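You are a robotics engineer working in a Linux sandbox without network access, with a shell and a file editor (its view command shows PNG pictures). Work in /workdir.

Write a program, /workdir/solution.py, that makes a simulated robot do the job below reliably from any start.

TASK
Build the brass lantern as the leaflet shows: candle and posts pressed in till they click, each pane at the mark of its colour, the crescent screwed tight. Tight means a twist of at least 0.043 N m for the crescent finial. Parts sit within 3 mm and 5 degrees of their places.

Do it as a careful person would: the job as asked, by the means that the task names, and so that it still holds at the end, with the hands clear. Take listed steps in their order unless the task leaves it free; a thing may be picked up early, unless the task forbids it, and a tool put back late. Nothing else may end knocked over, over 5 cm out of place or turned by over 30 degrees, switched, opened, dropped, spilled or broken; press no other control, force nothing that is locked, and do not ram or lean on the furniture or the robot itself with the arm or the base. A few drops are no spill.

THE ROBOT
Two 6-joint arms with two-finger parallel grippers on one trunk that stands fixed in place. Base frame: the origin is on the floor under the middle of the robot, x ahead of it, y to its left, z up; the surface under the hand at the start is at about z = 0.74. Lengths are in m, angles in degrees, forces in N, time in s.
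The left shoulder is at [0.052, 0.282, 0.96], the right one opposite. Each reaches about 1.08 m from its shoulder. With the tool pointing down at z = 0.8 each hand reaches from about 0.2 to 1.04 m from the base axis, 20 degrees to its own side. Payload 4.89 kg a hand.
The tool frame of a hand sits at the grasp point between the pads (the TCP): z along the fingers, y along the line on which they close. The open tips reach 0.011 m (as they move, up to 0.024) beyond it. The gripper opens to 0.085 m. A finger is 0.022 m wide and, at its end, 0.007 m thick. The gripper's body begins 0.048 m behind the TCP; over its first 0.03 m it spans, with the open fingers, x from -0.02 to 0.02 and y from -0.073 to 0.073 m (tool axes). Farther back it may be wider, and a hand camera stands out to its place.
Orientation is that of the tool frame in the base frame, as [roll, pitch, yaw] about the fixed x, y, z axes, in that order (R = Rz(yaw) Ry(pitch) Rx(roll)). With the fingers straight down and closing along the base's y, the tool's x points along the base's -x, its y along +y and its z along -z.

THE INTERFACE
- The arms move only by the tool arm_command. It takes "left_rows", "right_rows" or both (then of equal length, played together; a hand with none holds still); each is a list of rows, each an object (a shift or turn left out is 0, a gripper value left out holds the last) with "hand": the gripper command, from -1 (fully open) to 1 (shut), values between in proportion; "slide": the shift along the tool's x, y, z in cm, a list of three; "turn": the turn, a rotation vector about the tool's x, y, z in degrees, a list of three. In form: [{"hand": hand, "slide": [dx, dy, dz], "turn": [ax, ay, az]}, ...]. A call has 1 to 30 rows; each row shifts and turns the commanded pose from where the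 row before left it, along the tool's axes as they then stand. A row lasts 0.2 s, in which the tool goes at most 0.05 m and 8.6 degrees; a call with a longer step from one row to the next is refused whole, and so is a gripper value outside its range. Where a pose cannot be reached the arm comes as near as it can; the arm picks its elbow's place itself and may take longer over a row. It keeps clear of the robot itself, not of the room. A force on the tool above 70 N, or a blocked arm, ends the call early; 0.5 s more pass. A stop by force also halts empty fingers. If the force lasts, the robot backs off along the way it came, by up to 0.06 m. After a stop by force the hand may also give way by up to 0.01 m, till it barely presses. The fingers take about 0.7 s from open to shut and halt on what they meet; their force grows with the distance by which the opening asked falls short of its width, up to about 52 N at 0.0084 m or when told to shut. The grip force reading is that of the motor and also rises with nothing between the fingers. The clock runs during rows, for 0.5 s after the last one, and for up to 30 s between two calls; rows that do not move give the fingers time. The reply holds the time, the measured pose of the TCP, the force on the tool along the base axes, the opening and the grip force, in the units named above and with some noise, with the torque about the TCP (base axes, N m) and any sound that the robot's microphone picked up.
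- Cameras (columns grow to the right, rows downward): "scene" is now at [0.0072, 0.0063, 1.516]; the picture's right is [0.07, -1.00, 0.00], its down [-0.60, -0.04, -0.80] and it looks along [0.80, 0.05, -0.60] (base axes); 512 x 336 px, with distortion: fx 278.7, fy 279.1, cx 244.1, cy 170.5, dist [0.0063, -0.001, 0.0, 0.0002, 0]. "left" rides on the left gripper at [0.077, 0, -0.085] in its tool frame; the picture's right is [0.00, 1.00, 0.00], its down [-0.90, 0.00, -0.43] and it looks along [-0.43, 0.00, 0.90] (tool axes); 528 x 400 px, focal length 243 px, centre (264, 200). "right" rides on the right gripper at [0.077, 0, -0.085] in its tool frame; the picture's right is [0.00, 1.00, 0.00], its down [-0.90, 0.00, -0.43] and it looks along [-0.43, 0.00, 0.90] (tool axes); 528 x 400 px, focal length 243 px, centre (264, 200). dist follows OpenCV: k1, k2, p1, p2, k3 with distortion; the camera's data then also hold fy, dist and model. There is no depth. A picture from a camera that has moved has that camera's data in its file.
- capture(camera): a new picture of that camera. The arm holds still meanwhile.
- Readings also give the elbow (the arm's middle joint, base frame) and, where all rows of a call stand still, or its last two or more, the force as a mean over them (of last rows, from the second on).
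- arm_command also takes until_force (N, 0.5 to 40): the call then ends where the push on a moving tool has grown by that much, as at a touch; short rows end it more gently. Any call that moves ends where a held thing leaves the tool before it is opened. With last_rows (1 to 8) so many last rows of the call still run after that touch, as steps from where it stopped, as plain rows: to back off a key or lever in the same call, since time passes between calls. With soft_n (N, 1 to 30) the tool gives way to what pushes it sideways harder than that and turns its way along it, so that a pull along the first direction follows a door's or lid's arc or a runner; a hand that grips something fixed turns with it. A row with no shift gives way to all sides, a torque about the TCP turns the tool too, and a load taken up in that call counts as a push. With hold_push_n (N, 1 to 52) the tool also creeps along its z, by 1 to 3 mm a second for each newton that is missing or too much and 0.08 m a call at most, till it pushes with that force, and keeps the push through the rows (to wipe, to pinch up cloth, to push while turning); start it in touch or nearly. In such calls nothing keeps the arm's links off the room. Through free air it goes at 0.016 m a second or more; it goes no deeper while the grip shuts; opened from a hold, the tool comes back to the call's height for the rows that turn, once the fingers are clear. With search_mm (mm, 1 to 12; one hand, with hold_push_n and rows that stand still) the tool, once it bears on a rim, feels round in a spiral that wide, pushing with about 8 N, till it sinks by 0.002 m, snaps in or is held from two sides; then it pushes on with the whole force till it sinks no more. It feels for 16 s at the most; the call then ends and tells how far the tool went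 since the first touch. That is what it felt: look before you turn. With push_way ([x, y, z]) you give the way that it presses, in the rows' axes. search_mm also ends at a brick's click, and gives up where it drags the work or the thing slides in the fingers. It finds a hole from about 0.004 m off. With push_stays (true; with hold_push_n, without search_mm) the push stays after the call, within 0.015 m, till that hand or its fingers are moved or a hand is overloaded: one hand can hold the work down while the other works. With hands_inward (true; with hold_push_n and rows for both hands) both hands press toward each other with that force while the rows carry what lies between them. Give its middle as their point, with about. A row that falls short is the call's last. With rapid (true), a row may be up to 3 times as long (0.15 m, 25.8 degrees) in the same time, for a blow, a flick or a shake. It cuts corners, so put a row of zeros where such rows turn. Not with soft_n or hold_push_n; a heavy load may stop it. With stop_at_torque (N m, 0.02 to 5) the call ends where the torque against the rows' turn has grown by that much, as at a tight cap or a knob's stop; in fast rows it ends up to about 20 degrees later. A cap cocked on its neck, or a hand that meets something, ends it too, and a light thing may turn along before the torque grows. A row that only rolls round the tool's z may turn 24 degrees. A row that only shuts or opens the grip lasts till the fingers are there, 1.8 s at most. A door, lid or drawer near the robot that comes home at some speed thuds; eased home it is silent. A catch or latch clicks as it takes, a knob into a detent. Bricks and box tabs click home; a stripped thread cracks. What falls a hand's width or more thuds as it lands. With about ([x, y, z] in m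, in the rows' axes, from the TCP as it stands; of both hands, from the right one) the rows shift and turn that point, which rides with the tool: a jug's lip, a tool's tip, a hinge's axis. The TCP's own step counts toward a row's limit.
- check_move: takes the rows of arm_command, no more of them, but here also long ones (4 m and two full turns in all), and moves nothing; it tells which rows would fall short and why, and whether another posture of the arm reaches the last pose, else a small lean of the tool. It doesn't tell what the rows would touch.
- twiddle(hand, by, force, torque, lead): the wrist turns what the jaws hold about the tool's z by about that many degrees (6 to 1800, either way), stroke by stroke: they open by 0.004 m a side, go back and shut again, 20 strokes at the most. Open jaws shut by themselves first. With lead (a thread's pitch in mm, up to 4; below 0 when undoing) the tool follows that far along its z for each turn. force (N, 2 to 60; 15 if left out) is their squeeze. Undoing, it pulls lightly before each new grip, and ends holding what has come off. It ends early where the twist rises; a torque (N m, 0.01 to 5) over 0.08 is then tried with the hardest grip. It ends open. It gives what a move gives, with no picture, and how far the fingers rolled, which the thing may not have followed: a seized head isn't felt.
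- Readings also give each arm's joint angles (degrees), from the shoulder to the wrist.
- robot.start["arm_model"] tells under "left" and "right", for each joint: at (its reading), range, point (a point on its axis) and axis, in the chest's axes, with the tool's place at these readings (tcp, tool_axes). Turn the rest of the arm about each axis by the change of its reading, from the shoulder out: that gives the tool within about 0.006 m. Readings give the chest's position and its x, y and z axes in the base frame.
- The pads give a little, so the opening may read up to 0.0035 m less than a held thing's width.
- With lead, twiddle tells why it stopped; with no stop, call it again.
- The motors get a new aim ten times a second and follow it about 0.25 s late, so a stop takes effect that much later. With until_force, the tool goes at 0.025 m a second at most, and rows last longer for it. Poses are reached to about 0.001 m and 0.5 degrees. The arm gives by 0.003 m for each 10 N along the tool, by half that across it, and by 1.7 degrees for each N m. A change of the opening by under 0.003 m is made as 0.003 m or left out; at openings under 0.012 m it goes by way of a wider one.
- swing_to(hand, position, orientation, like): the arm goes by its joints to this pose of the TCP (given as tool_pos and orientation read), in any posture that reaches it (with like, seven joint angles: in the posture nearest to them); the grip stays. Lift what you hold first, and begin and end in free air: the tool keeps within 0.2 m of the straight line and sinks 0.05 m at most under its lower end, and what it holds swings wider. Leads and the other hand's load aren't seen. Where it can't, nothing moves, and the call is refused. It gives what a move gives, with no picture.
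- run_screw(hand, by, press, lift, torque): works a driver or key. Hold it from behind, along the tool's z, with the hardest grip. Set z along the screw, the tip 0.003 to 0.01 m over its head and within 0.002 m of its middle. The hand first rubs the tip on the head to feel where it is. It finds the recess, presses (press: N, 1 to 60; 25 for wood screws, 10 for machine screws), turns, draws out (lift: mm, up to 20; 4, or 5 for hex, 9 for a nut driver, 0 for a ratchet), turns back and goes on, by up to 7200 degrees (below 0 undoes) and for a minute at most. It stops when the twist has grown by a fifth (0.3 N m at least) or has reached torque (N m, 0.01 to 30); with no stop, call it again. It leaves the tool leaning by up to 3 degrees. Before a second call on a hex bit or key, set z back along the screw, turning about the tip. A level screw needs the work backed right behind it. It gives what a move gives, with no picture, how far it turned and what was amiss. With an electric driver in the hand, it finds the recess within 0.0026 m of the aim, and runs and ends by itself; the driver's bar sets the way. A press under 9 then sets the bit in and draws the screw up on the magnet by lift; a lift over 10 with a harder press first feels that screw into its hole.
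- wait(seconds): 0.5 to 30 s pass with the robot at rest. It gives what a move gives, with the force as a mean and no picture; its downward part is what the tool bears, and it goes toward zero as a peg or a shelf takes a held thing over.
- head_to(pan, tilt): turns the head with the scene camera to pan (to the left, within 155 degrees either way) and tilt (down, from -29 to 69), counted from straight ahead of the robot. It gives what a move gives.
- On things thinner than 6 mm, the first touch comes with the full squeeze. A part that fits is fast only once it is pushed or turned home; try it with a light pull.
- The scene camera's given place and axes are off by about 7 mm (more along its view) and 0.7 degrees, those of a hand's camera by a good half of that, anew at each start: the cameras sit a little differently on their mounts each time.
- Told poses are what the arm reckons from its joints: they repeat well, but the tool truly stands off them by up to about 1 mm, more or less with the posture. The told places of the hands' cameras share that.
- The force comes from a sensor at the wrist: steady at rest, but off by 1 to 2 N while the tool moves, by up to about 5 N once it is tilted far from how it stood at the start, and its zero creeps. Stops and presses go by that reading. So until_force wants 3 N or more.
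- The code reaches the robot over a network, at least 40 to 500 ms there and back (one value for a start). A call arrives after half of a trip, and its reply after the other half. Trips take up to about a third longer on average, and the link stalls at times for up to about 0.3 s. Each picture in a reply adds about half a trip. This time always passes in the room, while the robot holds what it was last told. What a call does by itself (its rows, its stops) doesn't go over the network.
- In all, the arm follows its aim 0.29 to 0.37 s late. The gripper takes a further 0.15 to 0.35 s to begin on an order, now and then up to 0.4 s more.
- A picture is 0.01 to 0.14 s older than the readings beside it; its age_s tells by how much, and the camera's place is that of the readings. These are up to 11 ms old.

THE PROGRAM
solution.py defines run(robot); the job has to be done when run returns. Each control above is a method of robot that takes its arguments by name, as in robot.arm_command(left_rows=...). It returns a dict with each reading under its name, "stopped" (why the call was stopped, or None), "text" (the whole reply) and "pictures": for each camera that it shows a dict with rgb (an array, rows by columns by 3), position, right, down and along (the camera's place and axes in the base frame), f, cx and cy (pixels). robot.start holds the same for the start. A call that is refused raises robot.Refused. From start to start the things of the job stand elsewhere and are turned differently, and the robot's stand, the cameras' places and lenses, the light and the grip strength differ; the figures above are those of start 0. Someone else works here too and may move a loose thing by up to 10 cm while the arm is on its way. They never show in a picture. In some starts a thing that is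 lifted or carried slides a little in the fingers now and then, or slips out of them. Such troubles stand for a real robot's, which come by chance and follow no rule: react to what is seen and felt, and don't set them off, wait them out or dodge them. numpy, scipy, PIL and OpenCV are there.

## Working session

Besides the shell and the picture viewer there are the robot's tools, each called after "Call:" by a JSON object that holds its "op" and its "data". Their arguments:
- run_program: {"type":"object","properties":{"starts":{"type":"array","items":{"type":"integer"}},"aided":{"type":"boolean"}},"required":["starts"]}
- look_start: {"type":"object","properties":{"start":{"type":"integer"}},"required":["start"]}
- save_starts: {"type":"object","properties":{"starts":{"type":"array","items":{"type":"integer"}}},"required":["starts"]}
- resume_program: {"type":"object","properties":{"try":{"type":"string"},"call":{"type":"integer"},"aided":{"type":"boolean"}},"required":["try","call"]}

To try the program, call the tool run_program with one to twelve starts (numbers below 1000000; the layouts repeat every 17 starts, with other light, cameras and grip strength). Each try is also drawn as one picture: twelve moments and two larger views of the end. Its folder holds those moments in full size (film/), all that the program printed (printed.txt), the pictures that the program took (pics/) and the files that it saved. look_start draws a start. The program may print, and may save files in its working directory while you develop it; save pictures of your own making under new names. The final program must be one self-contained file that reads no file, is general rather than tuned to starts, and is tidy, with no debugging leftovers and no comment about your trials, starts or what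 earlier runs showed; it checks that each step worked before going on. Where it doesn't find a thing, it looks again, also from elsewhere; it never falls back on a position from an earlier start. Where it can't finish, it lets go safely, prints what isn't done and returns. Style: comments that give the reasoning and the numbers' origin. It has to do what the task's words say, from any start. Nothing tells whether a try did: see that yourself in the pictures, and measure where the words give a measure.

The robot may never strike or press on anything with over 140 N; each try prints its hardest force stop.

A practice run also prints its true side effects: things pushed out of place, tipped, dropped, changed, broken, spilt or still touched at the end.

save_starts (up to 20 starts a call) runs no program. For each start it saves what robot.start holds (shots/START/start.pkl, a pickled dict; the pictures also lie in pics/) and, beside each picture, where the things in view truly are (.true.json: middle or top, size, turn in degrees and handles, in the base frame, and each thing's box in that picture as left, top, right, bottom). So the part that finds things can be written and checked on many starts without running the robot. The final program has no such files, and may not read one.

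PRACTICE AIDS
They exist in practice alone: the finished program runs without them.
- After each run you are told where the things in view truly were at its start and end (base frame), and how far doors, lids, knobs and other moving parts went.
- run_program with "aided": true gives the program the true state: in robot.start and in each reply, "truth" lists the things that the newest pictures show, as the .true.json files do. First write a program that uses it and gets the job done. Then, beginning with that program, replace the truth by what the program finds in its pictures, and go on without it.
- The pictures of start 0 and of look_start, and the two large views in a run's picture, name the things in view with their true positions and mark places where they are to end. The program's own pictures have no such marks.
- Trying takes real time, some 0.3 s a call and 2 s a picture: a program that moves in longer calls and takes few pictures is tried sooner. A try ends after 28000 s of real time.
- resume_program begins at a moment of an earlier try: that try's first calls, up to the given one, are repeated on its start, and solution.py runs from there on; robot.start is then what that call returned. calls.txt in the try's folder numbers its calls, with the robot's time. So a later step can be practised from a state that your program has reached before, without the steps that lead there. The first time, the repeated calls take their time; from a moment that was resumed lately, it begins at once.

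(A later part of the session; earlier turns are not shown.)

Call:
{"op": "run_program", "data": {"starts": [71,72,73,74,75,76,77,79,80,81,83,84], "aided": true}}

```text
start 71: the program ran to its end; ended at 1185 s after 586 calls; force stops 0; side effects: ln post0 on the floor; picture: runs/025_start71/film.png
truly, at the start (base frame, m): lantern base middle [0.91, -0.183, 0.754], turned 81.0 degrees; red pane middle [0.89, -0.376, 0.798], turned -111.0 degrees; green pane middle [0.904, -0.52, 0.798], turned -111.0 degrees; blue pane middle [0.867, -0.436, 0.798], turned -111.0 degrees; red pane middle [0.927, -0.459, 0.798], turned -111.0 degrees; green pane middle [0.844, -0.497, 0.798], turned -111.0 degrees; blue pane middle [0.95, -0.398, 0.798], turned -111.0 degrees; lantern crown middle [0.989, 0.031, 0.747], turned -94.0 degrees; lantern dome middle [1.056, -0.123, 0.781], turned 84.0 degrees; battery candle middle [0.697, -0.098, 0.758], turned -121.0 degrees; lantern post middle [0.785, 0.188, 0.806], turned -93.0 degrees; lantern post middle [0.783, 0.133, 0.806], turned -93.0 degrees; lantern post middle [0.78, 0.078, 0.806], turned -93.0 degrees; lantern post middle [0.841, 0.186, 0.806], turned -93.0 degrees; lantern post middle [0.839, 0.131, 0.806], turned -93.0 degrees; lantern post middle [0.836, 0.076, 0.806], turned -93.0 degrees
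truly, at the end (base frame, m): lantern base middle [0.618, 0.077, 0.754], turned 75.0 degrees; red pane middle [0.89, -0.376, 0.798], turned -111.0 degrees; blue pane middle [0.95, -0.398, 0.798], turned -111.0 degrees; lantern crown middle [0.989, 0.031, 0.747], turned -94.0 degrees; lantern dome middle [1.056, -0.123, 0.781], turned 84.0 degrees; battery candle middle [0.618, 0.077, 0.784], turned -88.0 degrees; lantern post middle [0.371, 0.137, 0.006], turned -50.0 degrees; lantern post middle [0.603, 0.021, 0.811], turned -162.0 degrees; lantern post middle [0.562, 0.062, 0.811], turned -74.0 degrees; lantern post middle [0.841, 0.186, 0.806], turned -93.0 degrees; lantern post middle [0.839, 0.131, 0.806], turned -93.0 degrees; lantern post middle [0.836, 0.076, 0.806], turned -93.0 degrees; crescent finial middle [0.706, -0.185, 0.748], turned -32.0 degrees; grooved block middle [0.897, -0.448, 0.753], turned -111.0 degrees; lantern leaflet middle [1.214, -0.202, 0.873], turned -90.0 degrees; drilled block middle [0.811, 0.132, 0.752], turned -93.0 degrees
[74] Trying again: the candle slipped out of the right hand.
[182] Trying again: the post slipped out of the left hand.
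[254] ODD {'heard': 'thud, thud'}
[255] Trying again: the post slipped out of the left hand.
[320] Trying again: the post can't be found.
[368] Trying again: the post can't be found.
[416] Trying again: the post can't be found.
[464] Trying again: the post can't be found.
[512] Trying again: the post can't be found.
[560] Trying again: the post can't be found.
[586] Traceback (most recent call last):
  File "solution.py", line 1983, in run
    try: _run(R)
         ~~~~^^^
  File "solution.py", line 1904, in run
    job.build()
    ~~~~~~~~~^^
  File "solution.py", line 1613, in build
    self.add(post, POST_SEATS[seat])
    ~~~~~~~~^^^^^^^^^^^^^^^^^^^^^^^^
  File "solution.py", line 2013, in add
    try: _add(self,thing,seat)
         ~~~~^^^^^^^^^^^^^^^^^
  File "solution.py", line 1631, in add
    self.persist(self.install, thing, seat)
    ~~~~~~~~~~~~^^^^^^^^^^^^^^^^^^^^^^^^^^^
  File "solution.py", line 1596, in persist
    self.finder.clear_doubts()
    ~~~~~~~~~~~~~~~~~~~~~~~~^^
  File "solution.py", line 1288, in clear_doubts
    self.find_again(thing)
    ~~~~~~~~~~~~~~~^^^^^^^
  File "solution.py", line 1305, in find_again
    self.search(thing, views, TableMap(views, self.known()), enough)
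    ~~~~~~~~~~~^^^^^^^^^^^^^^^^^^^^^^^^^^^^^^^^^^^^^^^^^^^^^^^^^^^^^
  File "solution.py", line 1951, in g
    r=f(self,*a,**k); after(self,b,r,*a,**k); return r
  File "solution.py", line 1215, in search
    for score, spot in table_map.search(layout, thing.period if lean_of(rest) < 1 else 360):
                       ~~~~~~~~~~~~~~~~^^^^^^^^^^^^^^^^^^^^^^^^^^^^^^^^^^^^^^^^^^^^^^^^^^^^
  File "solution.py", line 772, in search
    * mean(CLOTH, margin, yaw) * (1 - mean(CLOTH, core, yaw)) ** 6 for yaw in yaws])
      ~~~~^^^^^^^^^^^^^^^^^^^^
  File "solution.py", line 766, in mean
    total += self.layer(level)[stuff, i + self.PAD:, j + self.PAD:][:len(self.XS), :len(self.YS)]
ValueError: operands could not be broadcast together with shapes (284,480) (281,480) (284,480)

start 72: the program ran to its end; ended at 2002 s after 935 calls; force stops 0; side effects: none; picture: runs/025_start72/film.png
truly, at the start (base frame, m): lantern base middle [0.761, -0.079, 0.754], turned -72.0 degrees; red pane middle [0.769, -0.248, 0.798], turned -79.0 degrees; green pane middle [0.857, -0.362, 0.798], turned -79.0 degrees; blue pane middle [0.782, -0.311, 0.798], turned -79.0 degrees; red pane middle [0.845, -0.299, 0.798], turned -79.0 degrees; green pane middle [0.795, -0.375, 0.798], turned -79.0 degrees; blue pane middle [0.832, -0.235, 0.798], turned -79.0 degrees; lantern crown middle [0.952, 0.185, 0.747], turned -101.0 degrees; lantern dome middle [0.98, -0.07, 0.781], turned -46.0 degrees; battery candle middle [0.789, 0.114, 0.758], turned -165.0 degrees; lantern post middle [0.73, 0.296, 0.806], turned -67.0 degrees; lantern post middle [0.751, 0.245, 0.806], turned -67.0 degrees; lantern post middle [0.772, 0.194, 0.806], turned -67.0 degrees; lantern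 post middle [0.782, 0.317, 0.806], turned -67.0 degrees; lantern post middle [0.803, 0.267, 0.806], turned -67.0 degrees; lantern post middle [0.824, 0.216, 0.806], turned -67.0 degrees
truly, at the end (base frame, m): lantern base middle [0.702, -0.026, 0.754], turned -79.0 degrees; red pane middle [0.669, 0.011, 0.802], turned 41.0 degrees; blue pane middle [0.718, 0.022, 0.802], turned -19.0 degrees; green pane middle [0.653, -0.036, 0.802], turned -79.0 degrees; blue pane middle [0.686, -0.074, 0.802], turned -19.0 degrees; lantern crown middle [0.702, -0.026, 0.855], turned -80.0 degrees; lantern dome middle [0.702, -0.026, 0.896], turned -22.0 degrees; battery candle middle [0.702, -0.026, 0.784], turned 100.0 degrees; lantern post middle [0.658, -0.064, 0.811], turned 20.0 degrees; lantern post middle [0.713, -0.083, 0.811], turned -141.0 degrees; lantern post middle [0.647, -0.007, 0.811], turned -45.0 degrees; lantern post middle [0.757, -0.045, 0.811], turned -49.0 degrees; lantern post middle [0.692, 0.031, 0.811], turned -79.0 degrees; lantern post middle [1.088, 0.043, 0.746], turned 1.0 degrees; crescent finial middle [0.702, -0.026, 0.952], turned 158.0 degrees; drilled block middle [0.777, 0.256, 0.752], turned -67.0 degrees
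[124] Trying again: the post slipped out of the left hand.
[234] Trying again: the post slipped out of the left hand.
[375] Trying again: the post slipped out of the left hand.
[385] Trying again: no hand can grip the post.
[385] Trying again: no hand can grip the post.
[385] Trying again: no hand can grip the post.
[385] Trying again: no hand can grip the post.
[385] Trying again: no hand can grip the post.
[385] Trying again: no hand can grip the post.
[385] Trying again: no hand can grip the post.
[385] Trying again: no hand can grip the post.
[385] Trying again: no hand can grip the post.
[385] Trying again: no hand can grip the post.
[385] Trying again: no hand can grip the post.
[385] Trying again: no hand can grip the post.
[385] FAILED post no hand can grip the post
[395] Trying again: the pane slipped out of the right hand.
[526] Trying again: the pane slipped out of the right hand.
[548] Trying again: the pane isn't where it was.
[649] Trying again: the pane slipped out of the right hand.
[781] Trying again: the finial slipped out of the right hand.
[809] Trying again: the finial slipped out of the left hand.
[933] Done: crescent.

start 73: the program ran to its end; ended at 2147 s after 976 calls; force stops 0; side effects: none; picture: runs/025_start73/film.png
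truly, at the start (base frame, m): lantern base middle [0.885, -0.07, 0.754], turned -90.0 degrees; red pane middle [0.777, -0.312, 0.798], turned -93.0 degrees; green pane middle [0.834, -0.445, 0.798], turned -93.0 degrees; blue pane middle [0.774, -0.376, 0.798], turned -93.0 degrees; red pane middle [0.838, -0.38, 0.798], turned -93.0 degrees; green pane middle [0.771, -0.441, 0.798], turned -93.0 degrees; blue pane middle [0.841, -0.315, 0.798], turned -93.0 degrees; lantern crown middle [1.017, 0.232, 0.747], turned -12.0 degrees; lantern dome middle [0.946, -0.403, 0.781], turned 149.0 degrees; battery candle middle [0.873, 0.065, 0.758], turned 50.0 degrees; lantern post middle [0.82, 0.323, 0.806], turned -107.0 degrees; lantern post middle [0.804, 0.27, 0.806], turned -107.0 degrees; lantern post middle [0.788, 0.217, 0.806], turned -107.0 degrees; lantern post middle [0.874, 0.306, 0.806], turned -107.0 degrees; lantern post middle [0.858, 0.253, 0.806], turned -107.0 degrees; lantern post middle [0.841, 0.201, 0.806], turned -107.0 degrees
truly, at the end (base frame, m): lantern base middle [0.723, -0.027, 0.754], turned -91.0 degrees; red pane middle [0.634, -0.094, 0.742], turned -154.0 degrees; green pane middle [0.722, -0.341, 0.798], turned -102.0 degrees; blue pane middle [0.684, -0.114, 0.76], turned -17.0 degrees; red pane middle [0.735, -0.277, 0.798], turned -102.0 degrees; green pane middle [0.671, -0.027, 0.802], turned -91.0 degrees; blue pane middle [0.754, -0.215, 0.798], turned -102.0 degrees; lantern crown middle [1.017, 0.232, 0.747], turned -12.0 degrees; lantern dome middle [0.946, -0.403, 0.781], turned 149.0 degrees; battery candle middle [0.723, -0.027, 0.784], turned 117.0 degrees; lantern post middle [0.773, -0.057, 0.811], turned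 61.0 degrees; lantern post middle [0.672, -0.055, 0.811], turned 24.0 degrees; lantern post middle [0.722, -0.085, 0.811], turned 132.0 degrees; lantern post middle [0.725, 0.031, 0.811], turned -121.0 degrees; lantern post middle [0.774, 0.001, 0.811], turned -122.0 degrees; lantern post middle [0.674, 0.003, 0.811], turned 107.0 degrees
[75] Trying again: the candle slipped out of the left hand.
[156] Trying again: the post slipped out of the left hand.
[233] Trying again: the post slipped out of the left hand.
[312] Trying again: the post slipped out of the left hand.
[385] Trying again: the post slipped out of the left hand.
[413] Trying again: the post slipped out of the left hand.
[555] Trying again: the pane slipped out of the right hand.
[690] Trying again: the pane rack can't be found.
[771] Trying again: the pane rack can't be found.
[852] Trying again: the pane rack can't be found.
[933] Trying again: the pane rack can't be found.
[976] Traceback (most recent call last):
  File "solution.py", line 1983, in run
    try: _run(R)
         ~~~~^^^
  File "solution.py", line 1904, in run
    job.build()
    ~~~~~~~~~^^
  File "solution.py", line 1619, in build
    self.add(pane, PANE_SEATS[side])
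    ~~~~~~~~^^^^^^^^^^^^^^^^^^^^^^^^
  File "solution.py", line 2013, in add
    try: _add(self,thing,seat)
         ~~~~^^^^^^^^^^^^^^^^^
  File "solution.py", line 1631, in add
    self.persist(self.install, thing, seat)
    ~~~~~~~~~~~~^^^^^^^^^^^^^^^^^^^^^^^^^^^
  File "solution.py", line 1596, in persist
    self.finder.clear_doubts()
    ~~~~~~~~~~~~~~~~~~~~~~~~^^
  File "solution.py", line 1288, in clear_doubts
    self.find_again(thing)
    ~~~~~~~~~~~~~~~^^^^^^^
  File "solution.py", line 1305, in find_again
    self.search(thing, views, TableMap(views, self.known()), enough)
    ~~~~~~~~~~~^^^^^^^^^^^^^^^^^^^^^^^^^^^^^^^^^^^^^^^^^^^^^^^^^^^^^
  File "solution.py", line 1951, in g
    r=f(self,*a,**k); after(self,b,r,*a,**k); return r
  File "solution.py", line 1215, in search
    for score, spot in table_map.search(layout, thing.period if lean_of(rest) < 1 else 360):
                       ~~~~~~~~~~~~~~~~^^^^^^^^^^^^^^^^^^^^^^^^^^^^^^^^^^^^^^^^^^^^^^^^^^^^
  File "solution.py", line 771, in search
    scores = np.array([np.prod([mean(stuff, points, yaw) for stuff, points in faces.items()], 0) ** (1 / len(faces))
                                ~~~~^^^^^^^^^^^^^^^^^^^^
  File "solution.py", line 766, in mean
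    total += self.layer(level)[stuff, i + self.PAD:, j + self.PAD:][:len(self.XS), :len(self.YS)]
ValueError: operands could not be broadcast together with shapes (284,480) (2,480) (284,480)

start 74: the program ran to its end; ended at 1896 s after 1015 calls; force stops 0; side effects: none; picture: runs/025_start74/film.png
truly, at the start (base frame, m): lantern base middle [0.847, -0.048, 0.754], turned -178.0 degrees; red pane middle [0.778, -0.257, 0.798], turned -114.0 degrees; green pane middle [0.783, -0.402, 0.798], turned -114.0 degrees; blue pane middle [0.751, -0.317, 0.798], turned -114.0 degrees; red pane middle [0.81, -0.343, 0.798], turned -114.0 degrees; green pane middle [0.725, -0.376, 0.798], turned -114.0 degrees; blue pane middle [0.837, -0.284, 0.798], turned -114.0 degrees; lantern crown middle [0.981, 0.14, 0.747], turned -79.0 degrees; lantern dome middle [0.985, -0.341, 0.781], turned -98.0 degrees; battery candle middle [0.753, 0.128, 0.758], turned -2.0 degrees; lantern post middle [0.724, 0.329, 0.806], turned -73.0 degrees; lantern post middle [0.74, 0.276, 0.806], turned -73.0 degrees; lantern post middle [0.756, 0.223, 0.806], turned -73.0 degrees; lantern post middle [0.777, 0.345, 0.806], turned -73.0 degrees; lantern post middle [0.793, 0.292, 0.806], turned -73.0 degrees; lantern post middle [0.81, 0.24, 0.806], turned -73.0 degrees
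truly, at the end (base frame, m): lantern base middle [0.724, -0.026, 0.754], turned -178.0 degrees; red pane middle [0.8, -0.08, 0.742], turned 152.0 degrees; green pane middle [0.725, -0.352, 0.798], turned -118.0 degrees; blue pane middle [0.814, -0.123, 0.745], turned 149.0 degrees; red pane middle [0.755, -0.295, 0.798], turned -118.0 degrees; green pane middle [0.722, 0.026, 0.802], turned -178.0 degrees; blue pane middle [0.786, -0.237, 0.798], turned -118.0 degrees; lantern crown middle [0.981, 0.14, 0.747], turned -79.0 degrees; lantern dome middle [0.985, -0.341, 0.781], turned -98.0 degrees; battery candle middle [0.724, -0.026, 0.784], turned 80.0 degrees; lantern post middle [0.697, -0.078, 0.811], turned 47.0 degrees; lantern post middle [0.755, -0.076, 0.811], turned -57.0 degrees; lantern post middle [0.666, -0.029, 0.811], turned -11.0 degrees; lantern post middle [0.782, -0.024, 0.811], turned -58.0 degrees; lantern post middle [0.693, 0.023, 0.811], turned -34.0 degrees; lantern post middle [0.751, 0.025, 0.811], turned -57.0 degrees
[109] Trying again: the candle slipped out of the left hand.
[186] Trying again: the post slipped out of the left hand.
[226] Trying again: the post slipped out of the left hand.
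[335] Trying again: the post slipped out of the left hand.
[410] Trying again: the post slipped out of the left hand.
[484] Trying again: the post slipped out of the left hand.
[560] Trying again: the post slipped out of the left hand.
[657] Trying again: the pane rack isn't where it was.
[743] Trying again: the pane rack can't be found.
[828] Trying again: the pane rack can't be found.
[913] Trying again: the pane rack can't be found.
[998] Trying again: the pane rack can't be found.
[1015] Traceback (most recent call last):
  File "solution.py", line 1983, in run
    try: _run(R)
         ~~~~^^^
  File "solution.py", line 1904, in run
    job.build()
    ~~~~~~~~~^^
  File "solution.py", line 1619, in build
    self.add(pane, PANE_SEATS[side])
    ~~~~~~~~^^^^^^^^^^^^^^^^^^^^^^^^
  File "solution.py", line 2013, in add
    try: _add(self,thing,seat)
         ~~~~^^^^^^^^^^^^^^^^^
  File "solution.py", line 1631, in add
    self.persist(self.install, thing, seat)
    ~~~~~~~~~~~~^^^^^^^^^^^^^^^^^^^^^^^^^^^
  File "solution.py", line 1596, in persist
    self.finder.clear_doubts()
    ~~~~~~~~~~~~~~~~~~~~~~~~^^
  File "solution.py", line 1288, in clear_doubts
    self.find_again(thing)
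    ~~~~~~~~~~~~~~~^^^^^^^
  File "solution.py", line 1305, in find_again
    self.search(thing, views, TableMap(views, self.known()), enough)
    ~~~~~~~~~~~^^^^^^^^^^^^^^^^^^^^^^^^^^^^^^^^^^^^^^^^^^^^^^^^^^^^^
  File "solution.py", line 1951, in g
    r=f(self,*a,**k); after(self,b,r,*a,**k); return r
  File "solution.py", line 1215, in search
    for score, spot in table_map.search(layout, thing.period if lean_of(rest) < 1 else 360):
                       ~~~~~~~~~~~~~~~~^^^^^^^^^^^^^^^^^^^^^^^^^^^^^^^^^^^^^^^^^^^^^^^^^^^^
  File "solution.py", line 772, in search
    * mean(CLOTH, margin, yaw) * (1 - mean(CLOTH, core, yaw)) ** 6 for yaw in yaws])
      ~~~~^^^^^^^^^^^^^^^^^^^^
  File "solution.py", line 766, in mean
    total += self.layer(level)[stuff, i + self.PAD:, j + self.PAD:][:len(self.XS), :len(self.YS)]
ValueError: operands could not be broadcast together with shapes (284,480) (283,480) (284,480)

start 75: the program ran to its end; ended at 1699 s after 882 calls; force stops 0; side effects: none; picture: runs/025_start75/film.png
truly, at the start (base frame, m): lantern base middle [0.913, -0.179, 0.754], turned -145.0 degrees; red pane middle [0.848, -0.368, 0.798], turned -90.0 degrees; green pane middle [0.912, -0.498, 0.798], turned -90.0 degrees; blue pane middle [0.848, -0.433, 0.798], turned -90.0 degrees; red pane middle [0.912, -0.433, 0.798], turned -90.0 degrees; green pane middle [0.848, -0.498, 0.798], turned -90.0 degrees; blue pane middle [0.912, -0.368, 0.798], turned -90.0 degrees; lantern crown middle [1.005, 0.018, 0.747], turned -90.0 degrees; lantern dome middle [0.734, -0.165, 0.781], turned -165.0 degrees; battery candle middle [0.897, 0.077, 0.758], turned -75.0 degrees; lantern post middle [0.73, 0.108, 0.806], turned -94.0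 degrees; lantern post middle [0.727, 0.053, 0.806], turned -94.0 degrees; lantern post middle [0.724, -0.002, 0.806], turned -94.0 degrees; lantern post middle [0.786, 0.104, 0.806], turned -94.0 degrees; lantern post middle [0.783, 0.049, 0.806], turned -94.0 degrees; lantern post middle [0.779, -0.005, 0.806], turned -94.0 degrees
truly, at the end (base frame, m): lantern base middle [0.681, -0.131, 0.754], turned -152.0 degrees; green pane middle [0.927, -0.587, 0.742], turned 6.0 degrees; blue pane middle [0.631, -0.13, 0.802], turned -92.0 degrees; red pane middle [0.655, -0.174, 0.802], turned -32.0 degrees; green pane middle [0.658, -0.086, 0.802], turned 28.0 degrees; lantern crown middle [0.681, -0.131, 0.855], turned -92.0 degrees; lantern dome middle [0.681, -0.131, 0.896], turned -154.0 degrees; battery candle middle [0.681, -0.131, 0.784], turned 111.0 degrees; lantern post middle [0.63, -0.158, 0.811], turned -122.0 degrees; lantern post middle [0.679, -0.189, 0.811], turned -122.0 degrees; lantern post middle [0.682, -0.073, 0.811], turned -92.0 degrees; lantern post middle [0.732, -0.103, 0.811], turned -94.0 degrees; lantern post middle [0.631, -0.1, 0.811], turned 170.0 degrees; crescent finial middle [0.681, -0.131, 0.952], turned -94.0 degrees; grooved block middle [0.873, -0.427, 0.753], turned -82.0 degrees; drilled block middle [0.755, 0.051, 0.752], turned -94.0 degrees
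[109] Trying again: the candle slipped out of the left hand.
[298] Trying again: the post slipped out of the left hand.
[447] Trying again: the pane slipped out of the right hand.
[547] Trying again: the pane slipped out of the right hand.
[596] Trying again: the pane slipped out of the right hand.
[673] Trying again: the pane slipped out of the right hand.
[683] Trying again: no hand can grip the pane.
[683] Trying again: no hand can grip the pane.
[683] Trying again: no hand can grip the pane.
[683] Trying again: no hand can grip the pane.
[683] Trying again: no hand can grip the pane.
[683] Trying again: no hand can grip the pane.
[683] Trying again: no hand can grip the pane.
[683] Trying again: no hand can grip the pane.
[683] Trying again: no hand can grip the pane.
[683] Trying again: no hand can grip the pane.
[683] Trying again: no hand can grip the pane.
[683] Trying again: no hand can grip the pane.
[683] FAILED pane no hand can grip the pane
[759] Trying again: the finial can't be put in as it is held.
[880] Done: crescent.

start 76: the program ran to its end; ended at 2544 s after 1141 calls; force stops 0; side effects: none; picture: runs/025_start76/film.png
truly, at the start (base frame, m): lantern base middle [0.882, -0.037, 0.754], turned 102.0 degrees; red pane middle [0.782, -0.187, 0.798], turned -98.0 degrees; green pane middle [0.828, -0.324, 0.798], turned -98.0 degrees; blue pane middle [0.773, -0.251, 0.798], turned -98.0 degrees; red pane middle [0.837, -0.26, 0.798], turned -98.0 degrees; green pane middle [0.765, -0.316, 0.798], turned -98.0 degrees; blue pane middle [0.845, -0.195, 0.798], turned -98.0 degrees; lantern crown middle [1.019, 0.245, 0.747], turned -62.0 degrees; lantern dome middle [0.983, -0.313, 0.781], turned 118.0 degrees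; battery candle middle [0.77, 0.147, 0.758], turned -74.0 degrees; lantern post middle [0.744, 0.339, 0.806], turned -57.0 degrees; lantern post middle [0.774, 0.293, 0.806], turned -57.0 degrees; lantern post middle [0.804, 0.247, 0.806], turned -57.0 degrees; lantern post middle [0.791, 0.369, 0.806], turned -57.0 degrees; lantern post middle [0.821, 0.323, 0.806], turned -57.0 degrees; lantern post middle [0.851, 0.278, 0.806], turned -57.0 degrees
truly, at the end (base frame, m): lantern base middle [0.764, -0.006, 0.754], turned 102.0 degrees; red pane middle [0.731, 0.032, 0.802], turned 42.0 degrees; green pane middle [0.713, -0.016, 0.802], turned -78.0 degrees; blue pane middle [0.748, -0.053, 0.802], turned 161.0 degrees; lantern crown middle [0.764, -0.006, 0.855], turned -79.0 degrees; lantern dome middle [0.764, -0.006, 0.896], turned 99.0 degrees; battery candle middle [0.764, -0.006, 0.784], turned 115.0 degrees; lantern post middle [0.776, -0.062, 0.811], turned -126.0 degrees; lantern post middle [0.721, -0.044, 0.811], turned 54.0 degrees; lantern post middle [0.709, 0.013, 0.811], turned -60.0 degrees; lantern post middle [0.752, 0.051, 0.811], turned -49.0 degrees; crescent finial middle [0.764, -0.006, 0.952], turned 128.0 degrees; drilled block middle [0.797, 0.308, 0.752], turned -57.0 degrees; grooved block middle [0.805, -0.255, 0.753], turned -98.0 degrees
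[75] Trying again: the candle slipped out of the left hand.
[160] Trying again: the candle can't be found.
[249] Trying again: the post slipped out of the left hand.
[325] Trying again: the post slipped out of the left hand.
[398] Trying again: the post slipped out of the left hand.
[477] Trying again: the post slipped out of the left hand.
[550] Trying again: the post slipped out of the left hand.
[689] ODD {'heard': 'thud'}
[690] Trying again: the pane slipped out of the right hand.
[760] Trying again: the pane slipped out of the right hand.
[916] Trying again: the crown slipped out of the left hand.
[965] Trying again: the dome slipped out of the right hand.
[1020] Trying again: the finial slipped out of the right hand.
[1139] Done: crescent.

start 77: the program ran to its end; ended at 2278 s after 1202 calls; force stops 0; side effects: none; picture: runs/025_start77/film.png
truly, at the start (base frame, m): lantern base middle [0.855, -0.048, 0.754], turned -83.0 degrees; red pane middle [0.86, -0.206, 0.798], turned -115.0 degrees; green pane middle [0.864, -0.351, 0.798], turned -115.0 degrees; blue pane middle [0.833, -0.265, 0.798], turned -115.0 degrees; red pane middle [0.891, -0.292, 0.798], turned -115.0 degrees; green pane middle [0.806, -0.325, 0.798], turned -115.0 degrees; blue pane middle [0.918, -0.233, 0.798], turned -115.0 degrees; lantern crown middle [1.026, 0.109, 0.747], turned -93.0 degrees; lantern dome middle [1.019, -0.072, 0.781], turned -23.0 degrees; battery candle middle [0.754, 0.094, 0.758], turned 50.0 degrees; lantern post middle [0.853, 0.342, 0.806], turned -85.0 degrees; lantern post middle [0.858, 0.287, 0.806], turned -85.0 degrees; lantern post middle [0.863, 0.233, 0.806], turned -85.0 degrees; lantern post middle [0.909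, 0.347, 0.806], turned -85.0 degrees; lantern post middle [0.914, 0.292, 0.806], turned -85.0 degrees; lantern post middle [0.919, 0.238, 0.806], turned -85.0 degrees
truly, at the end (base frame, m): lantern base middle [0.702, -0.068, 0.754], turned -80.0 degrees; red pane middle [0.671, -0.029, 0.802], turned -140.0 degrees; blue pane middle [0.719, -0.02, 0.802], turned 159.0 degrees; green pane middle [0.652, -0.076, 0.802], turned -80.0 degrees; blue pane middle [0.684, -0.114, 0.802], turned -20.0 degrees; lantern crown middle [0.702, -0.068, 0.855], turned -141.0 degrees; lantern dome middle [0.702, -0.068, 0.896], turned -83.0 degrees; lantern post middle [0.657, -0.105, 0.811], turned -99.0 degrees; lantern post middle [0.711, -0.125, 0.811], turned -6.0 degrees; lantern post middle [0.647, -0.047, 0.811], turned 11.0 degrees; lantern post middle [0.756, -0.088, 0.811], turned -79.0 degrees; lantern post middle [0.692, -0.01, 0.811], turned 73.0 degrees; lantern post middle [0.746, -0.031, 0.811], turned -46.0 degrees; crescent finial middle [0.702, -0.068, 0.952], turned 157.0 degrees; grooved block middle [0.862, -0.279, 0.753], turned -115.0 degrees; drilled block middle [0.886, 0.29, 0.752], turned -85.0 degrees
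[32] Trying again: the grip missed the base.
[50] Trying again: the base slipped out of the right hand.
[109] Trying again: the candle slipped out of the right hand.
[182] Trying again: the post slipped out of the left hand.
[261] Trying again: the post slipped out of the left hand.
[339] Trying again: the post slipped out of the left hand.
[457] Trying again: the post slipped out of the left hand.
[484] Trying again: the post slipped out of the left hand.
[559] Trying again: the post slipped out of the left hand.
[650] Trying again: the pane didn't go in.
[728] Trying again: the pane didn't go in.
[813] Trying again: the pane slipped out of the right hand.
[918] ODD {'heard': 'thud'}
[919] Trying again: the crown slipped out of the left hand.
[972] ODD {'heard': 'thud'}
[973] Trying again: the dome slipped out of the right hand.
[997] Trying again: the dome slipped out of the right hand.
[1054] Trying again: the finial slipped out of the left hand.
[1081] Trying again: the finial slipped out of the left hand.
[1200] Done: crescent.

start 79: the program ran to its end; ended at 1938 s after 903 calls; force stops 0; side effects: none; picture: runs/025_start79/film.png
truly, at the start (base frame, m): lantern base middle [0.769, 0.04, 0.754], turned -56.0 degrees; red pane middle [0.825, -0.126, 0.798], turned -87.0 degrees; green pane middle [0.896, -0.252, 0.798], turned -87.0 degrees; blue pane middle [0.829, -0.191, 0.798], turned -87.0 degrees; red pane middle [0.893, -0.187, 0.798], turned -87.0 degrees; green pane middle [0.832, -0.256, 0.798], turned -87.0 degrees; blue pane middle [0.889, -0.123, 0.798], turned -87.0 degrees; lantern crown middle [0.997, 0.251, 0.747], turned -89.0 degrees; lantern dome middle [1.012, -0.125, 0.781], turned 151.0 degrees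; battery candle middle [0.865, 0.242, 0.758], turned 94.0 degrees; lantern post middle [0.837, 0.451, 0.806], turned -99.0 degrees; lantern post middle [0.828, 0.396, 0.806], turned -99.0 degrees; lantern post middle [0.819, 0.342, 0.806], turned -99.0 degrees; lantern post middle [0.892, 0.442, 0.806], turned -99.0 degrees; lantern post middle [0.883, 0.387, 0.806], turned -99.0 degrees; lantern post middle [0.875, 0.333, 0.806], turned -99.0 degrees
truly, at the end (base frame, m): lantern base middle [0.724, 0.078, 0.754], turned -57.0 degrees; red pane middle [0.679, 0.101, 0.802], turned -118.0 degrees; green pane middle [0.68, 0.05, 0.802], turned -57.0 degrees; blue pane middle [0.725, 0.028, 0.802], turned -177.0 degrees; lantern crown middle [0.723, 0.077, 0.855], turned -57.0 degrees; lantern dome middle [0.723, 0.077, 0.896], turned -179.0 degrees; battery candle middle [0.724, 0.078, 0.784], turned -135.0 degrees; lantern post middle [0.666, 0.075, 0.811], turned -91.0 degrees; lantern post middle [0.755, 0.029, 0.811], turned -87.0 degrees; lantern post middle [0.697, 0.026, 0.811], turned -86.0 degrees; lantern post middle [0.75, 0.129, 0.811], turned -118.0 degrees; lantern post middle [0.692, 0.127, 0.811], turned -117.0 degrees; crescent finial middle [0.723, 0.077, 0.952], turned -54.0 degrees; drilled block middle [0.856, 0.392, 0.752], turned -99.0 degrees; grooved block middle [0.861, -0.189, 0.753], turned -87.0 degrees
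[76] Trying again: the candle slipped out of the left hand.
[352] Trying again: the pane slipped out of the right hand.
[454] Trying again: the pane slipped out of the right hand.
[523] Trying again: the pane slipped out of the right hand.
[593] Trying again: the pane slipped out of the right hand.
[697] Trying again: the crown slipped out of the left hand.
[780] Trying again: the finial slipped out of the right hand.
[901] Done: crescent.

start 80: the program ran to its end; ended at 1926 s after 961 calls; force stops 0; side effects: none; picture: runs/025_start80/film.png
truly, at the start (base frame, m): lantern base middle [0.885, -0.02, 0.754], turned -90.0 degrees; red pane middle [0.846, -0.174, 0.798], turned -109.0 degrees; green pane middle [0.865, -0.318, 0.798], turned -109.0 degrees; blue pane middle [0.825, -0.236, 0.798], turned -109.0 degrees; red pane middle [0.886, -0.256, 0.798], turned -109.0 degrees; green pane middle [0.804, -0.297, 0.798], turned -109.0 degrees; blue pane middle [0.907, -0.195, 0.798], turned -109.0 degrees; lantern crown middle [1.013, 0.113, 0.747], turned -93.0 degrees; lantern dome middle [1.027, -0.194, 0.781], turned 3.0 degrees; battery candle middle [0.756, 0.118, 0.758], turned -16.0 degrees; lantern post middle [0.907, 0.364, 0.806], turned -100.0 degrees; lantern post middle [0.898, 0.31, 0.806], turned -100.0 degrees; lantern post middle [0.888, 0.256, 0.806], turned -100.0 degrees; lantern post middle [0.962, 0.354, 0.806], turned -100.0 degrees; lantern post middle [0.953, 0.3, 0.806], turned -100.0 degrees; lantern post middle [0.943, 0.246, 0.806], turned -100.0 degrees
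truly, at the end (base frame, m): lantern base middle [0.66, -0.133, 0.754], turned -90.0 degrees; red pane middle [0.636, -0.089, 0.802], turned -149.0 degrees; blue pane middle [0.776, -0.173, 0.742], turned -176.0 degrees; green pane middle [0.61, -0.132, 0.802], turned -90.0 degrees; blue pane middle [0.636, -0.177, 0.802], turned 150.0 degrees; lantern crown middle [0.66, -0.133, 0.855], turned -91.0 degrees; lantern dome middle [0.66, -0.133, 0.896], turned 27.0 degrees; battery candle middle [0.66, -0.133, 0.784], turned -93.0 degrees; lantern post middle [0.61, -0.104, 0.811], turned -94.0 degrees; lantern post middle [0.66, -0.191, 0.811], turned -85.0 degrees; lantern post middle [0.61, -0.162, 0.811], turned -90.0 degrees; lantern post middle [0.66, -0.075, 0.811], turned -18.0 degrees; crescent finial middle [0.66, -0.133, 0.952], turned -63.0 degrees; grooved block middle [0.855, -0.246, 0.753], turned -109.0 degrees
[75] Trying again: the candle slipped out of the left hand.
[186] Trying again: the post slipped out of the left hand.
[326] Trying again: the post slipped out of the left hand.
[404] Trying again: the post slipped out of the left hand.
[436] Trying again: the post had to be moved to where it can be gripped well.
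[457] Trying again: the post isn't where it was.
[534] Trying again: the pane slipped out of the right hand.
[608] Trying again: the pane slipped out of the right hand.
[624] Trying again: no hand can grip the pane.
[624] Trying again: no hand can grip the pane.
[624] Trying again: no hand can grip the pane.
[624] Trying again: no hand can grip the pane.
[624] Trying again: no hand can grip the pane.
[624] Trying again: no hand can grip the pane.
[624] Trying again: no hand can grip the pane.
[624] Trying again: no hand can grip the pane.
[624] Trying again: no hand can grip the pane.
[624] Trying again: no hand can grip the pane.
[624] Trying again: no hand can grip the pane.
[624] Trying again: no hand can grip the pane.
[624] FAILED pane no hand can grip the pane
[716] Trying again: the pane slipped out of the right hand.
[834] Trying again: the finial slipped out of the left hand.
[959] Done: crescent.

start 81: the program ran to its end; ended at 2037 s after 1042 calls; force stops 0; side effects: none; picture: runs/025_start81/film.png
truly, at the start (base frame, m): lantern base middle [0.857, 0.011, 0.754], turned -86.0 degrees; red pane middle [0.794, -0.228, 0.798], turned -77.0 degrees; green pane middle [0.885, -0.34, 0.798], turned -77.0 degrees; blue pane middle [0.808, -0.291, 0.798], turned -77.0 degrees; red pane middle [0.871, -0.277, 0.798], turned -77.0 degrees; green pane middle [0.823, -0.355, 0.798], turned -77.0 degrees; blue pane middle [0.857, -0.214, 0.798], turned -77.0 degrees; lantern crown middle [0.989, 0.194, 0.747], turned -81.0 degrees; lantern dome middle [0.994, -0.138, 0.781], turned 94.0 degrees; battery candle middle [0.692, 0.068, 0.758], turned 28.0 degrees; lantern post middle [0.79, 0.374, 0.806], turned -98.0 degrees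; lantern post middle [0.782, 0.32, 0.806], turned -98.0 degrees; lantern post middle [0.774, 0.265, 0.806], turned -98.0 degrees; lantern post middle [0.846, 0.366, 0.806], turned -98.0 degrees; lantern post middle [0.838, 0.312, 0.806], turned -98.0 degrees; lantern post middle [0.83, 0.257, 0.806], turned -98.0 degrees
truly, at the end (base frame, m): lantern base middle [0.724, 0.014, 0.754], turned -87.0 degrees; red pane middle [0.697, 0.057, 0.802], turned -147.0 degrees; red pane middle [0.751, -0.028, 0.802], turned -147.0 degrees; green pane middle [0.674, 0.011, 0.802], turned 93.0 degrees; blue pane middle [0.7, -0.032, 0.802], turned -27.0 degrees; lantern crown middle [0.724, 0.014, 0.855], turned -88.0 degrees; lantern dome middle [0.724, 0.014, 0.896], turned 90.0 degrees; battery candle middle [0.724, 0.014, 0.784], turned -74.0 degrees; lantern post middle [0.775, -0.012, 0.811], turned -116.0 degrees; lantern post middle [0.675, -0.017, 0.811], turned -87.0 degrees; lantern post middle [0.727, -0.044, 0.811], turned -103.0 degrees; lantern post middle [0.721, 0.072, 0.811], turned 135.0 degrees; lantern post middle [0.672, 0.041, 0.811], turned -120.0 degrees; crescent finial middle [0.724, 0.014, 0.952], turned -59.0 degrees; drilled block middle [0.81, 0.316, 0.752], turned -98.0 degrees; grooved block middle [0.839, -0.284, 0.753], turned -77.0 degrees
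[203] Trying again: the post slipped out of the left hand.
[383] Trying again: the post slipped out of the left hand.
[459] Trying again: the post slipped out of the left hand.
[571] Trying again: the pane slipped out of the right hand.
[626] Trying again: the pane slipped out of the right hand.
[726] Trying again: the pane slipped out of the right hand.
[826] Trying again: the crown slipped out of the left hand.
[914] Trying again: the finial slipped out of the right hand.
[1040] Done: crescent.

start 83: the program ran to its end; ended at 1245 s after 653 calls; force stops 0; side effects: ln post0 on the floor; picture: runs/025_start83/film.png
truly, at the start (base frame, m): lantern base middle [0.752, -0.037, 0.754], turned 85.0 degrees; red pane middle [0.706, -0.225, 0.798], turned -58.0 degrees; green pane middle [0.828, -0.302, 0.798], turned -58.0 degrees; blue pane middle [0.74, -0.281, 0.798], turned -58.0 degrees; red pane middle [0.794, -0.247, 0.798], turned -58.0 degrees; green pane middle [0.774, -0.336, 0.798], turned -58.0 degrees; blue pane middle [0.76, -0.192, 0.798], turned -58.0 degrees; lantern crown middle [0.956, 0.071, 0.747], turned 174.0 degrees; lantern dome middle [0.938, -0.264, 0.781], turned -99.0 degrees; battery candle middle [0.716, 0.123, 0.758], turned 101.0 degrees; lantern post middle [0.763, 0.35, 0.806], turned -120.0 degrees; lantern post middle [0.736, 0.302, 0.806], turned -120.0 degrees; lantern post middle [0.709, 0.254, 0.806], turned -120.0 degrees; lantern post middle [0.812, 0.322, 0.806], turned -120.0 degrees; lantern post middle [0.785, 0.274, 0.806], turned -120.0 degrees; lantern post middle [0.757, 0.226, 0.806], turned -120.0 degrees
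truly, at the end (base frame, m): lantern base middle [0.723, -0.027, 0.754], turned 85.0 degrees; red pane middle [0.706, -0.225, 0.798], turned -58.0 degrees; green pane middle [0.828, -0.302, 0.798], turned -58.0 degrees; blue pane middle [0.74, -0.281, 0.798], turned -58.0 degrees; red pane middle [0.794, -0.247, 0.798], turned -58.0 degrees; green pane middle [0.774, -0.336, 0.798], turned -58.0 degrees; blue pane middle [0.76, -0.192, 0.798], turned -58.0 degrees; lantern crown middle [0.956, 0.071, 0.747], turned 174.0 degrees; lantern dome middle [0.938, -0.264, 0.781], turned -99.0 degrees; battery candle middle [0.723, -0.027, 0.784], turned 105.0 degrees; lantern post middle [0.413, 0.06, 0.006], turned -116.0 degrees; lantern post middle [0.671, -0.051, 0.811], turned -76.0 degrees; lantern post middle [0.718, -0.085, 0.811], turned 174.0 degrees; lantern post middle [0.812, 0.322, 0.806], turned -120.0 degrees; lantern post middle [0.784, 0.274, 0.806], turned -120.0 degrees; lantern post middle [0.771, -0.06, 0.811], turned 175.0 degrees
[75] Trying again: the candle slipped out of the left hand.
[189] Trying again: the post slipped out of the left hand.
[299] ODD {'heard': 'thud'}
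[299] Trying again: the post slipped out of the left hand.
[367] Trying again: the post can't be found.
[419] Trying again: the post can't be found.
[471] Trying again: the post can't be found.
[523] Trying again: the post can't be found.
[575] Trying again: the post can't be found.
[627] Trying again: the post can't be found.
[653] Traceback (most recent call last):
  File "solution.py", line 1983, in run
    try: _run(R)
         ~~~~^^^
  File "solution.py", line 1904, in run
    job.build()
    ~~~~~~~~~^^
  File "solution.py", line 1613, in build
    self.add(post, POST_SEATS[seat])
    ~~~~~~~~^^^^^^^^^^^^^^^^^^^^^^^^
  File "solution.py", line 2013, in add
    try: _add(self,thing,seat)
         ~~~~^^^^^^^^^^^^^^^^^
  File "solution.py", line 1631, in add
    self.persist(self.install, thing, seat)
    ~~~~~~~~~~~~^^^^^^^^^^^^^^^^^^^^^^^^^^^
  File "solution.py", line 1596, in persist
    self.finder.clear_doubts()
    ~~~~~~~~~~~~~~~~~~~~~~~~^^
  File "solution.py", line 1288, in clear_doubts
    self.find_again(thing)
    ~~~~~~~~~~~~~~~^^^^^^^
  File "solution.py", line 1305, in find_again
    self.search(thing, views, TableMap(views, self.known()), enough)
    ~~~~~~~~~~~^^^^^^^^^^^^^^^^^^^^^^^^^^^^^^^^^^^^^^^^^^^^^^^^^^^^^
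  File "solution.py", line 1951, in g
    r=f(self,*a,**k); after(self,b,r,*a,**k); return r
  File "solution.py", line 1215, in search
    for score, spot in table_map.search(layout, thing.period if lean_of(rest) < 1 else 360):
                       ~~~~~~~~~~~~~~~~^^^^^^^^^^^^^^^^^^^^^^^^^^^^^^^^^^^^^^^^^^^^^^^^^^^^
  File "solution.py", line 772, in search
    * mean(CLOTH, margin, yaw) * (1 - mean(CLOTH, core, yaw)) ** 6 for yaw in yaws])
      ~~~~^^^^^^^^^^^^^^^^^^^^
  File "solution.py", line 766, in mean
    total += self.layer(level)[stuff, i + self.PAD:, j + self.PAD:][:len(self.XS), :len(self.YS)]
ValueError: operands could not be broadcast together with shapes (284,480) (272,480) (284,480)

start 84: the program ran to its end; ended at 2412 s after 1035 calls; force stops 0; side effects: none; picture: runs/025_start84/film.png
truly, at the start (base frame, m): lantern base middle [0.767, 0.018, 0.754], turned 7.0 degrees; red pane middle [0.884, -0.129, 0.798], turned -89.0 degrees; green pane middle [0.95, -0.258, 0.798], turned -89.0 degrees; blue pane middle [0.885, -0.194, 0.798], turned -89.0 degrees; red pane middle [0.949, -0.193, 0.798], turned -89.0 degrees; green pane middle [0.886, -0.259, 0.798], turned -89.0 degrees; blue pane middle [0.948, -0.128, 0.798], turned -89.0 degrees; lantern crown middle [1.007, 0.234, 0.747], turned -89.0 degrees; lantern dome middle [0.973, -0.01, 0.781], turned 157.0 degrees; battery candle middle [0.846, 0.148, 0.758], turned 111.0 degrees; lantern post middle [0.749, 0.437, 0.806], turned -83.0 degrees; lantern post middle [0.756, 0.382, 0.806], turned -83.0 degrees; lantern post middle [0.763, 0.328, 0.806], turned -83.0 degrees; lantern post middle [0.805, 0.444, 0.806], turned -83.0 degrees; lantern post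 middle [0.812, 0.389, 0.806], turned -83.0 degrees; lantern post middle [0.819, 0.335, 0.806], turned -83.0 degrees
truly, at the end (base frame, m): lantern base middle [0.702, 0.015, 0.754], turned 7.0 degrees; red pane middle [0.662, -0.016, 0.802], turned -53.0 degrees; green pane middle [0.707, -0.037, 0.802], turned -173.0 degrees; blue pane middle [0.655, 0.035, 0.802], turned -113.0 degrees; green pane middle [0.695, 0.064, 0.802], turned -173.0 degrees; lantern crown middle [0.702, 0.015, 0.855], turned -54.0 degrees; lantern dome middle [0.702, 0.015, 0.896], turned -176.0 degrees; lantern post middle [0.679, -0.039, 0.811], turned -71.0 degrees; lantern post middle [0.737, -0.032, 0.811], turned -86.0 degrees; lantern post middle [0.644, 0.007, 0.811], turned -115.0 degrees; lantern post middle [0.667, 0.061, 0.811], turned -115.0 degrees; lantern post middle [0.724, 0.068, 0.811], turned -179.0 degrees; crescent finial middle [0.702, 0.015, 0.952], turned 155.0 degrees; drilled block middle [0.784, 0.386, 0.752], turned -83.0 degrees
[68] Trying again: the candle isn't where it was.
[151] Trying again: the post slipped out of the left hand.
[357] Trying again: the post slipped out of the left hand.
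[430] Trying again: the pane slipped out of the right hand.
[533] Trying again: the pane slipped out of the right hand.
[570] ODD {'heard': 'thud'}
[570] Trying again: the pane slipped out of the left hand.
[598] ODD {'heard': 'thud'}
[598] Trying again: the pane slipped out of the right hand.
[668] Trying again: the pane slipped out of the right hand.
[800] ODD {'heard': 'thud'}
[801] Trying again: the crown slipped out of the left hand.
[863] Trying again: the dome slipped out of the left hand.
[916] Trying again: the finial slipped out of the left hand.
[1033] Done: crescent.
```

```bash
cd /workdir && grep -n "" runs/025_start74/log.txt | sed -n '/Done: posts/,$p' | cut -c1-330 | head -32; echo ------; grep -n "" runs/025_start73/log.txt | sed -n '/Done: posts/,$p' | cut -c1-330 | head -34
```

```text
110:[624 1163s] Done: posts.
111:[624 1163s] cpu 117 mem 341
112:[632 1179s] pick pane right tilt 0 w 4.3 [] F [-1.  -0.4 -0.3]
113:[638 1204s]  measure True rough [  1.   -0.5 -14.8  -0.3   0.2   0.2] base [ 0.3 -0.3  0.1] 122/0.71 112/0.88 110/0.89 110/0.89 123/0.70 122/0.71 119/0.72 121/0.74 87/0.30 159/0.26 [('base', 911, 0.62)] truth (array([-0.7, -0. , -0.1]), 0)
114:[642 1212s]  measure True fine [-0.3  0.1 -0.7  0.  -0.  -0. ] base [-0.1  0.4 -0.1] 48/0.70 [('base', 775, 0.63)] truth (array([-0.1,  0.3, -2.5]), 1)
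115:[650 1226s]  press (np.True_, False) start [-0.7  0.5] (-0.0 0.1 2.2|-0 -1 4) (-0.0 0.2 2.2|-0 -1 5)
116:[655 1232s]  check pane 3.5 [[('pane', 61, 0.68), ('base', 744, 0.65)]] truth (array([ 0. , -0.3,  0.6]), 3)
117:[657 1238s] Trying again: the pane rack isn't where it was.
118:[667 1255s] search pane rack NOT FOUND [(1231, 0.37)]
119:[675 1268s] search pane rack NOT FOUND [(2269, 0.42)]
120:[701 1308s] search pane rack NOT FOUND [(2197, 0.41)]
121:[709 1325s] search pane rack NOT FOUND [(2134, 0.4)]
122:[735 1371s] search pane rack NOT FOUND [(2132, 0.39)]
123:[743 1391s] search pane rack NOT FOUND [(2132, 0.39)]
124:[743 1391s] Trying again: the pane rack can't be found.
125:[752 1412s] search pane rack NOT FOUND [(1342, 0.43)]
126:[760 1425s] search pane rack NOT FOUND [(2325, 0.44)]
127:[786 1465s] search pane rack NOT FOUND [(2279, 0.44)]
128:[794 1483s] search pane rack NOT FOUND [(2218, 0.43)]
129:[820 1530s] search pane rack NOT FOUND [(2134, 0.4)]
130:[828 1549s] search pane rack NOT FOUND [(2146, 0.41)]
131:[828 1549s] Trying again: the pane rack can't be found.
132:[837 1571s] search pane rack NOT FOUND [(1339, 0.44)]
133:[845 1584s] search pane rack NOT FOUND [(2326, 0.45)]
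134:[871 1623s] search pane rack NOT FOUND [(2256, 0.44)]
135:[879 1641s] search pane rack NOT FOUND [(2199, 0.43)]
136:[905 1687s] search pane rack NOT FOUND [(2115, 0.4)]
137:[913 1707s] search pane rack NOT FOUND [(2131, 0.41)]
138:[913 1707s] Trying again: the pane rack can't be found.
139:[922 1727s] search pane rack NOT FOUND [(1342, 0.43)]
140:[930 1740s] search pane rack NOT FOUND [(2330, 0.44)]
141:[956 1778s] search pane rack NOT FOUND [(2283, 0.44)]
------
95:[544 1198s] Done: posts.
96:[544 1198s] cpu 111 mem 335
97:[552 1218s] pick pane right tilt 0 w 4.4 [] F [ 0.7 -0.1 -0.9]
98:[553 1222s] DROP pane at 22 of 24 (0.46 of 0.47 m) [624.8 -31.5 787.9]
99:[555 1233s] Trying again: the pane slipped out of the right hand.
100:[565 1252s] search pane [583.3 -79.8 742.3] [(403, 0.79), (402, 0.79), (403, 0.79), (383, 0.54), (402, 0.78), (383, 0.19), (245, 0.27), (245, 0.28), (239, 0.19), (260, 0.16), (262, 0.16), (0, 0.0), (76, 0.07)]
101:[565 1252s] choose pane  [582.9 -79.9 744.3] axis [-1.0, -0.05, -0.04] [(408, 0.82), (409, 0.82), (124, 0.2), (122, 0.18), (116, 0.09), (133, 0.17)] truth (array([-0.9, -0.1,  0.7]), 93)
102:[573 1271s] pick pane right tilt 3 w 41.1 [] F [ 0.9 -0.4 -0.8]
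103:[579 1290s]  measure True rough [-0.1 -0.2  0.6 -0.4  0.4 -0.8] base [0. 0. 0.] 310/0.84 309/0.85 308/0.84 309/0.79 311/0.84 310/0.85 311/0.84 309/0.81 311/0.85 349/0.32 [] truth (array([-0.1, -0.1,  1.4]), 46)
104:[583 1299s]  close pane True [(17.9, [1.1, -3.5, 3.2]), (17.9, [0.3, -3.5, 2.8]), (4.4, [0.8, -6.1, 3.8])]
105:[591 1323s]  measure True rough [-0.   0.1  0.8 -0.   0.  -0.2] base [1.  0.8 0.1] 120/0.81 110/0.67 110/0.68 117/0.58 120/0.79 120/0.79 80/0.37 139/0.28 84/0.15 138/0.16 [('base', 878, 0.72)] truth (array([ 0.4, -0.6, -0.3]), 0)
106:[595 1332s]  measure True fine [-0.  -0.   0.2  0.   0.1  0. ] base [-0.6  0.3  0.1] 63/0.82 [('base', 782, 0.81)] truth (array([ 1. , -0.2, -0.7]), 0)
107:[603 1348s]  press (np.True_, False) start [-0.7  0.1] (-0.5 -0.6 0.7|-1 0 4) (-0.5 -0.6 0.7|-1 0 4)
108:[608 1355s]  check pane 3.0 [[('pane', 72, 0.72), ('base', 768, 0.77)]] truth (array([ 1.1, -1.2, -0.2]), 3)
109:[617 1375s] search pane rack NOT FOUND [(1124, 0.38), (1157, 0.27)]
110:[625 1391s] search pane rack NOT FOUND [(2325, 0.4)]
111:[652 1440s] search pane rack NOT FOUND [(2422, 0.39)]
112:[660 1460s] search pane rack NOT FOUND [(2502, 0.39)]
113:[682 1508s] search pane rack NOT FOUND [(2315, 0.39)]
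114:[690 1528s] search pane rack NOT FOUND [(2315, 0.39)]
115:[690 1528s] Trying again: the pane rack can't be found.
116:[699 1552s] search pane rack NOT FOUND [(1407, 0.41)]
117:[707 1567s] search pane rack NOT FOUND [(2465, 0.41)]
118:[733 1614s] search pane rack NOT FOUND [(2439, 0.4)]
119:[741 1634s] search pane rack NOT FOUND [(2416, 0.4)]
120:[763 1686s] search pane rack NOT FOUND [(2224, 0.4)]
121:[771 1706s] search pane rack NOT FOUND [(2226, 0.4)]
122:[771 1706s] Trying again: the pane rack can't be found.
123:[780 1730s] search pane rack NOT FOUND [(1407, 0.42)]
124:[788 1745s] search pane rack NOT FOUND [(2443, 0.42)]
125:[814 1791s] search pane rack NOT FOUND [(2363, 0.41)]
126:[822 1811s] search pane rack NOT FOUND [(2491, 0.41)]
127:[844 1862s] search pane rack NOT FOUND [(2232, 0.41)]
128:[852 1882s] search pane rack NOT FOUND [(2290, 0.41)]
```

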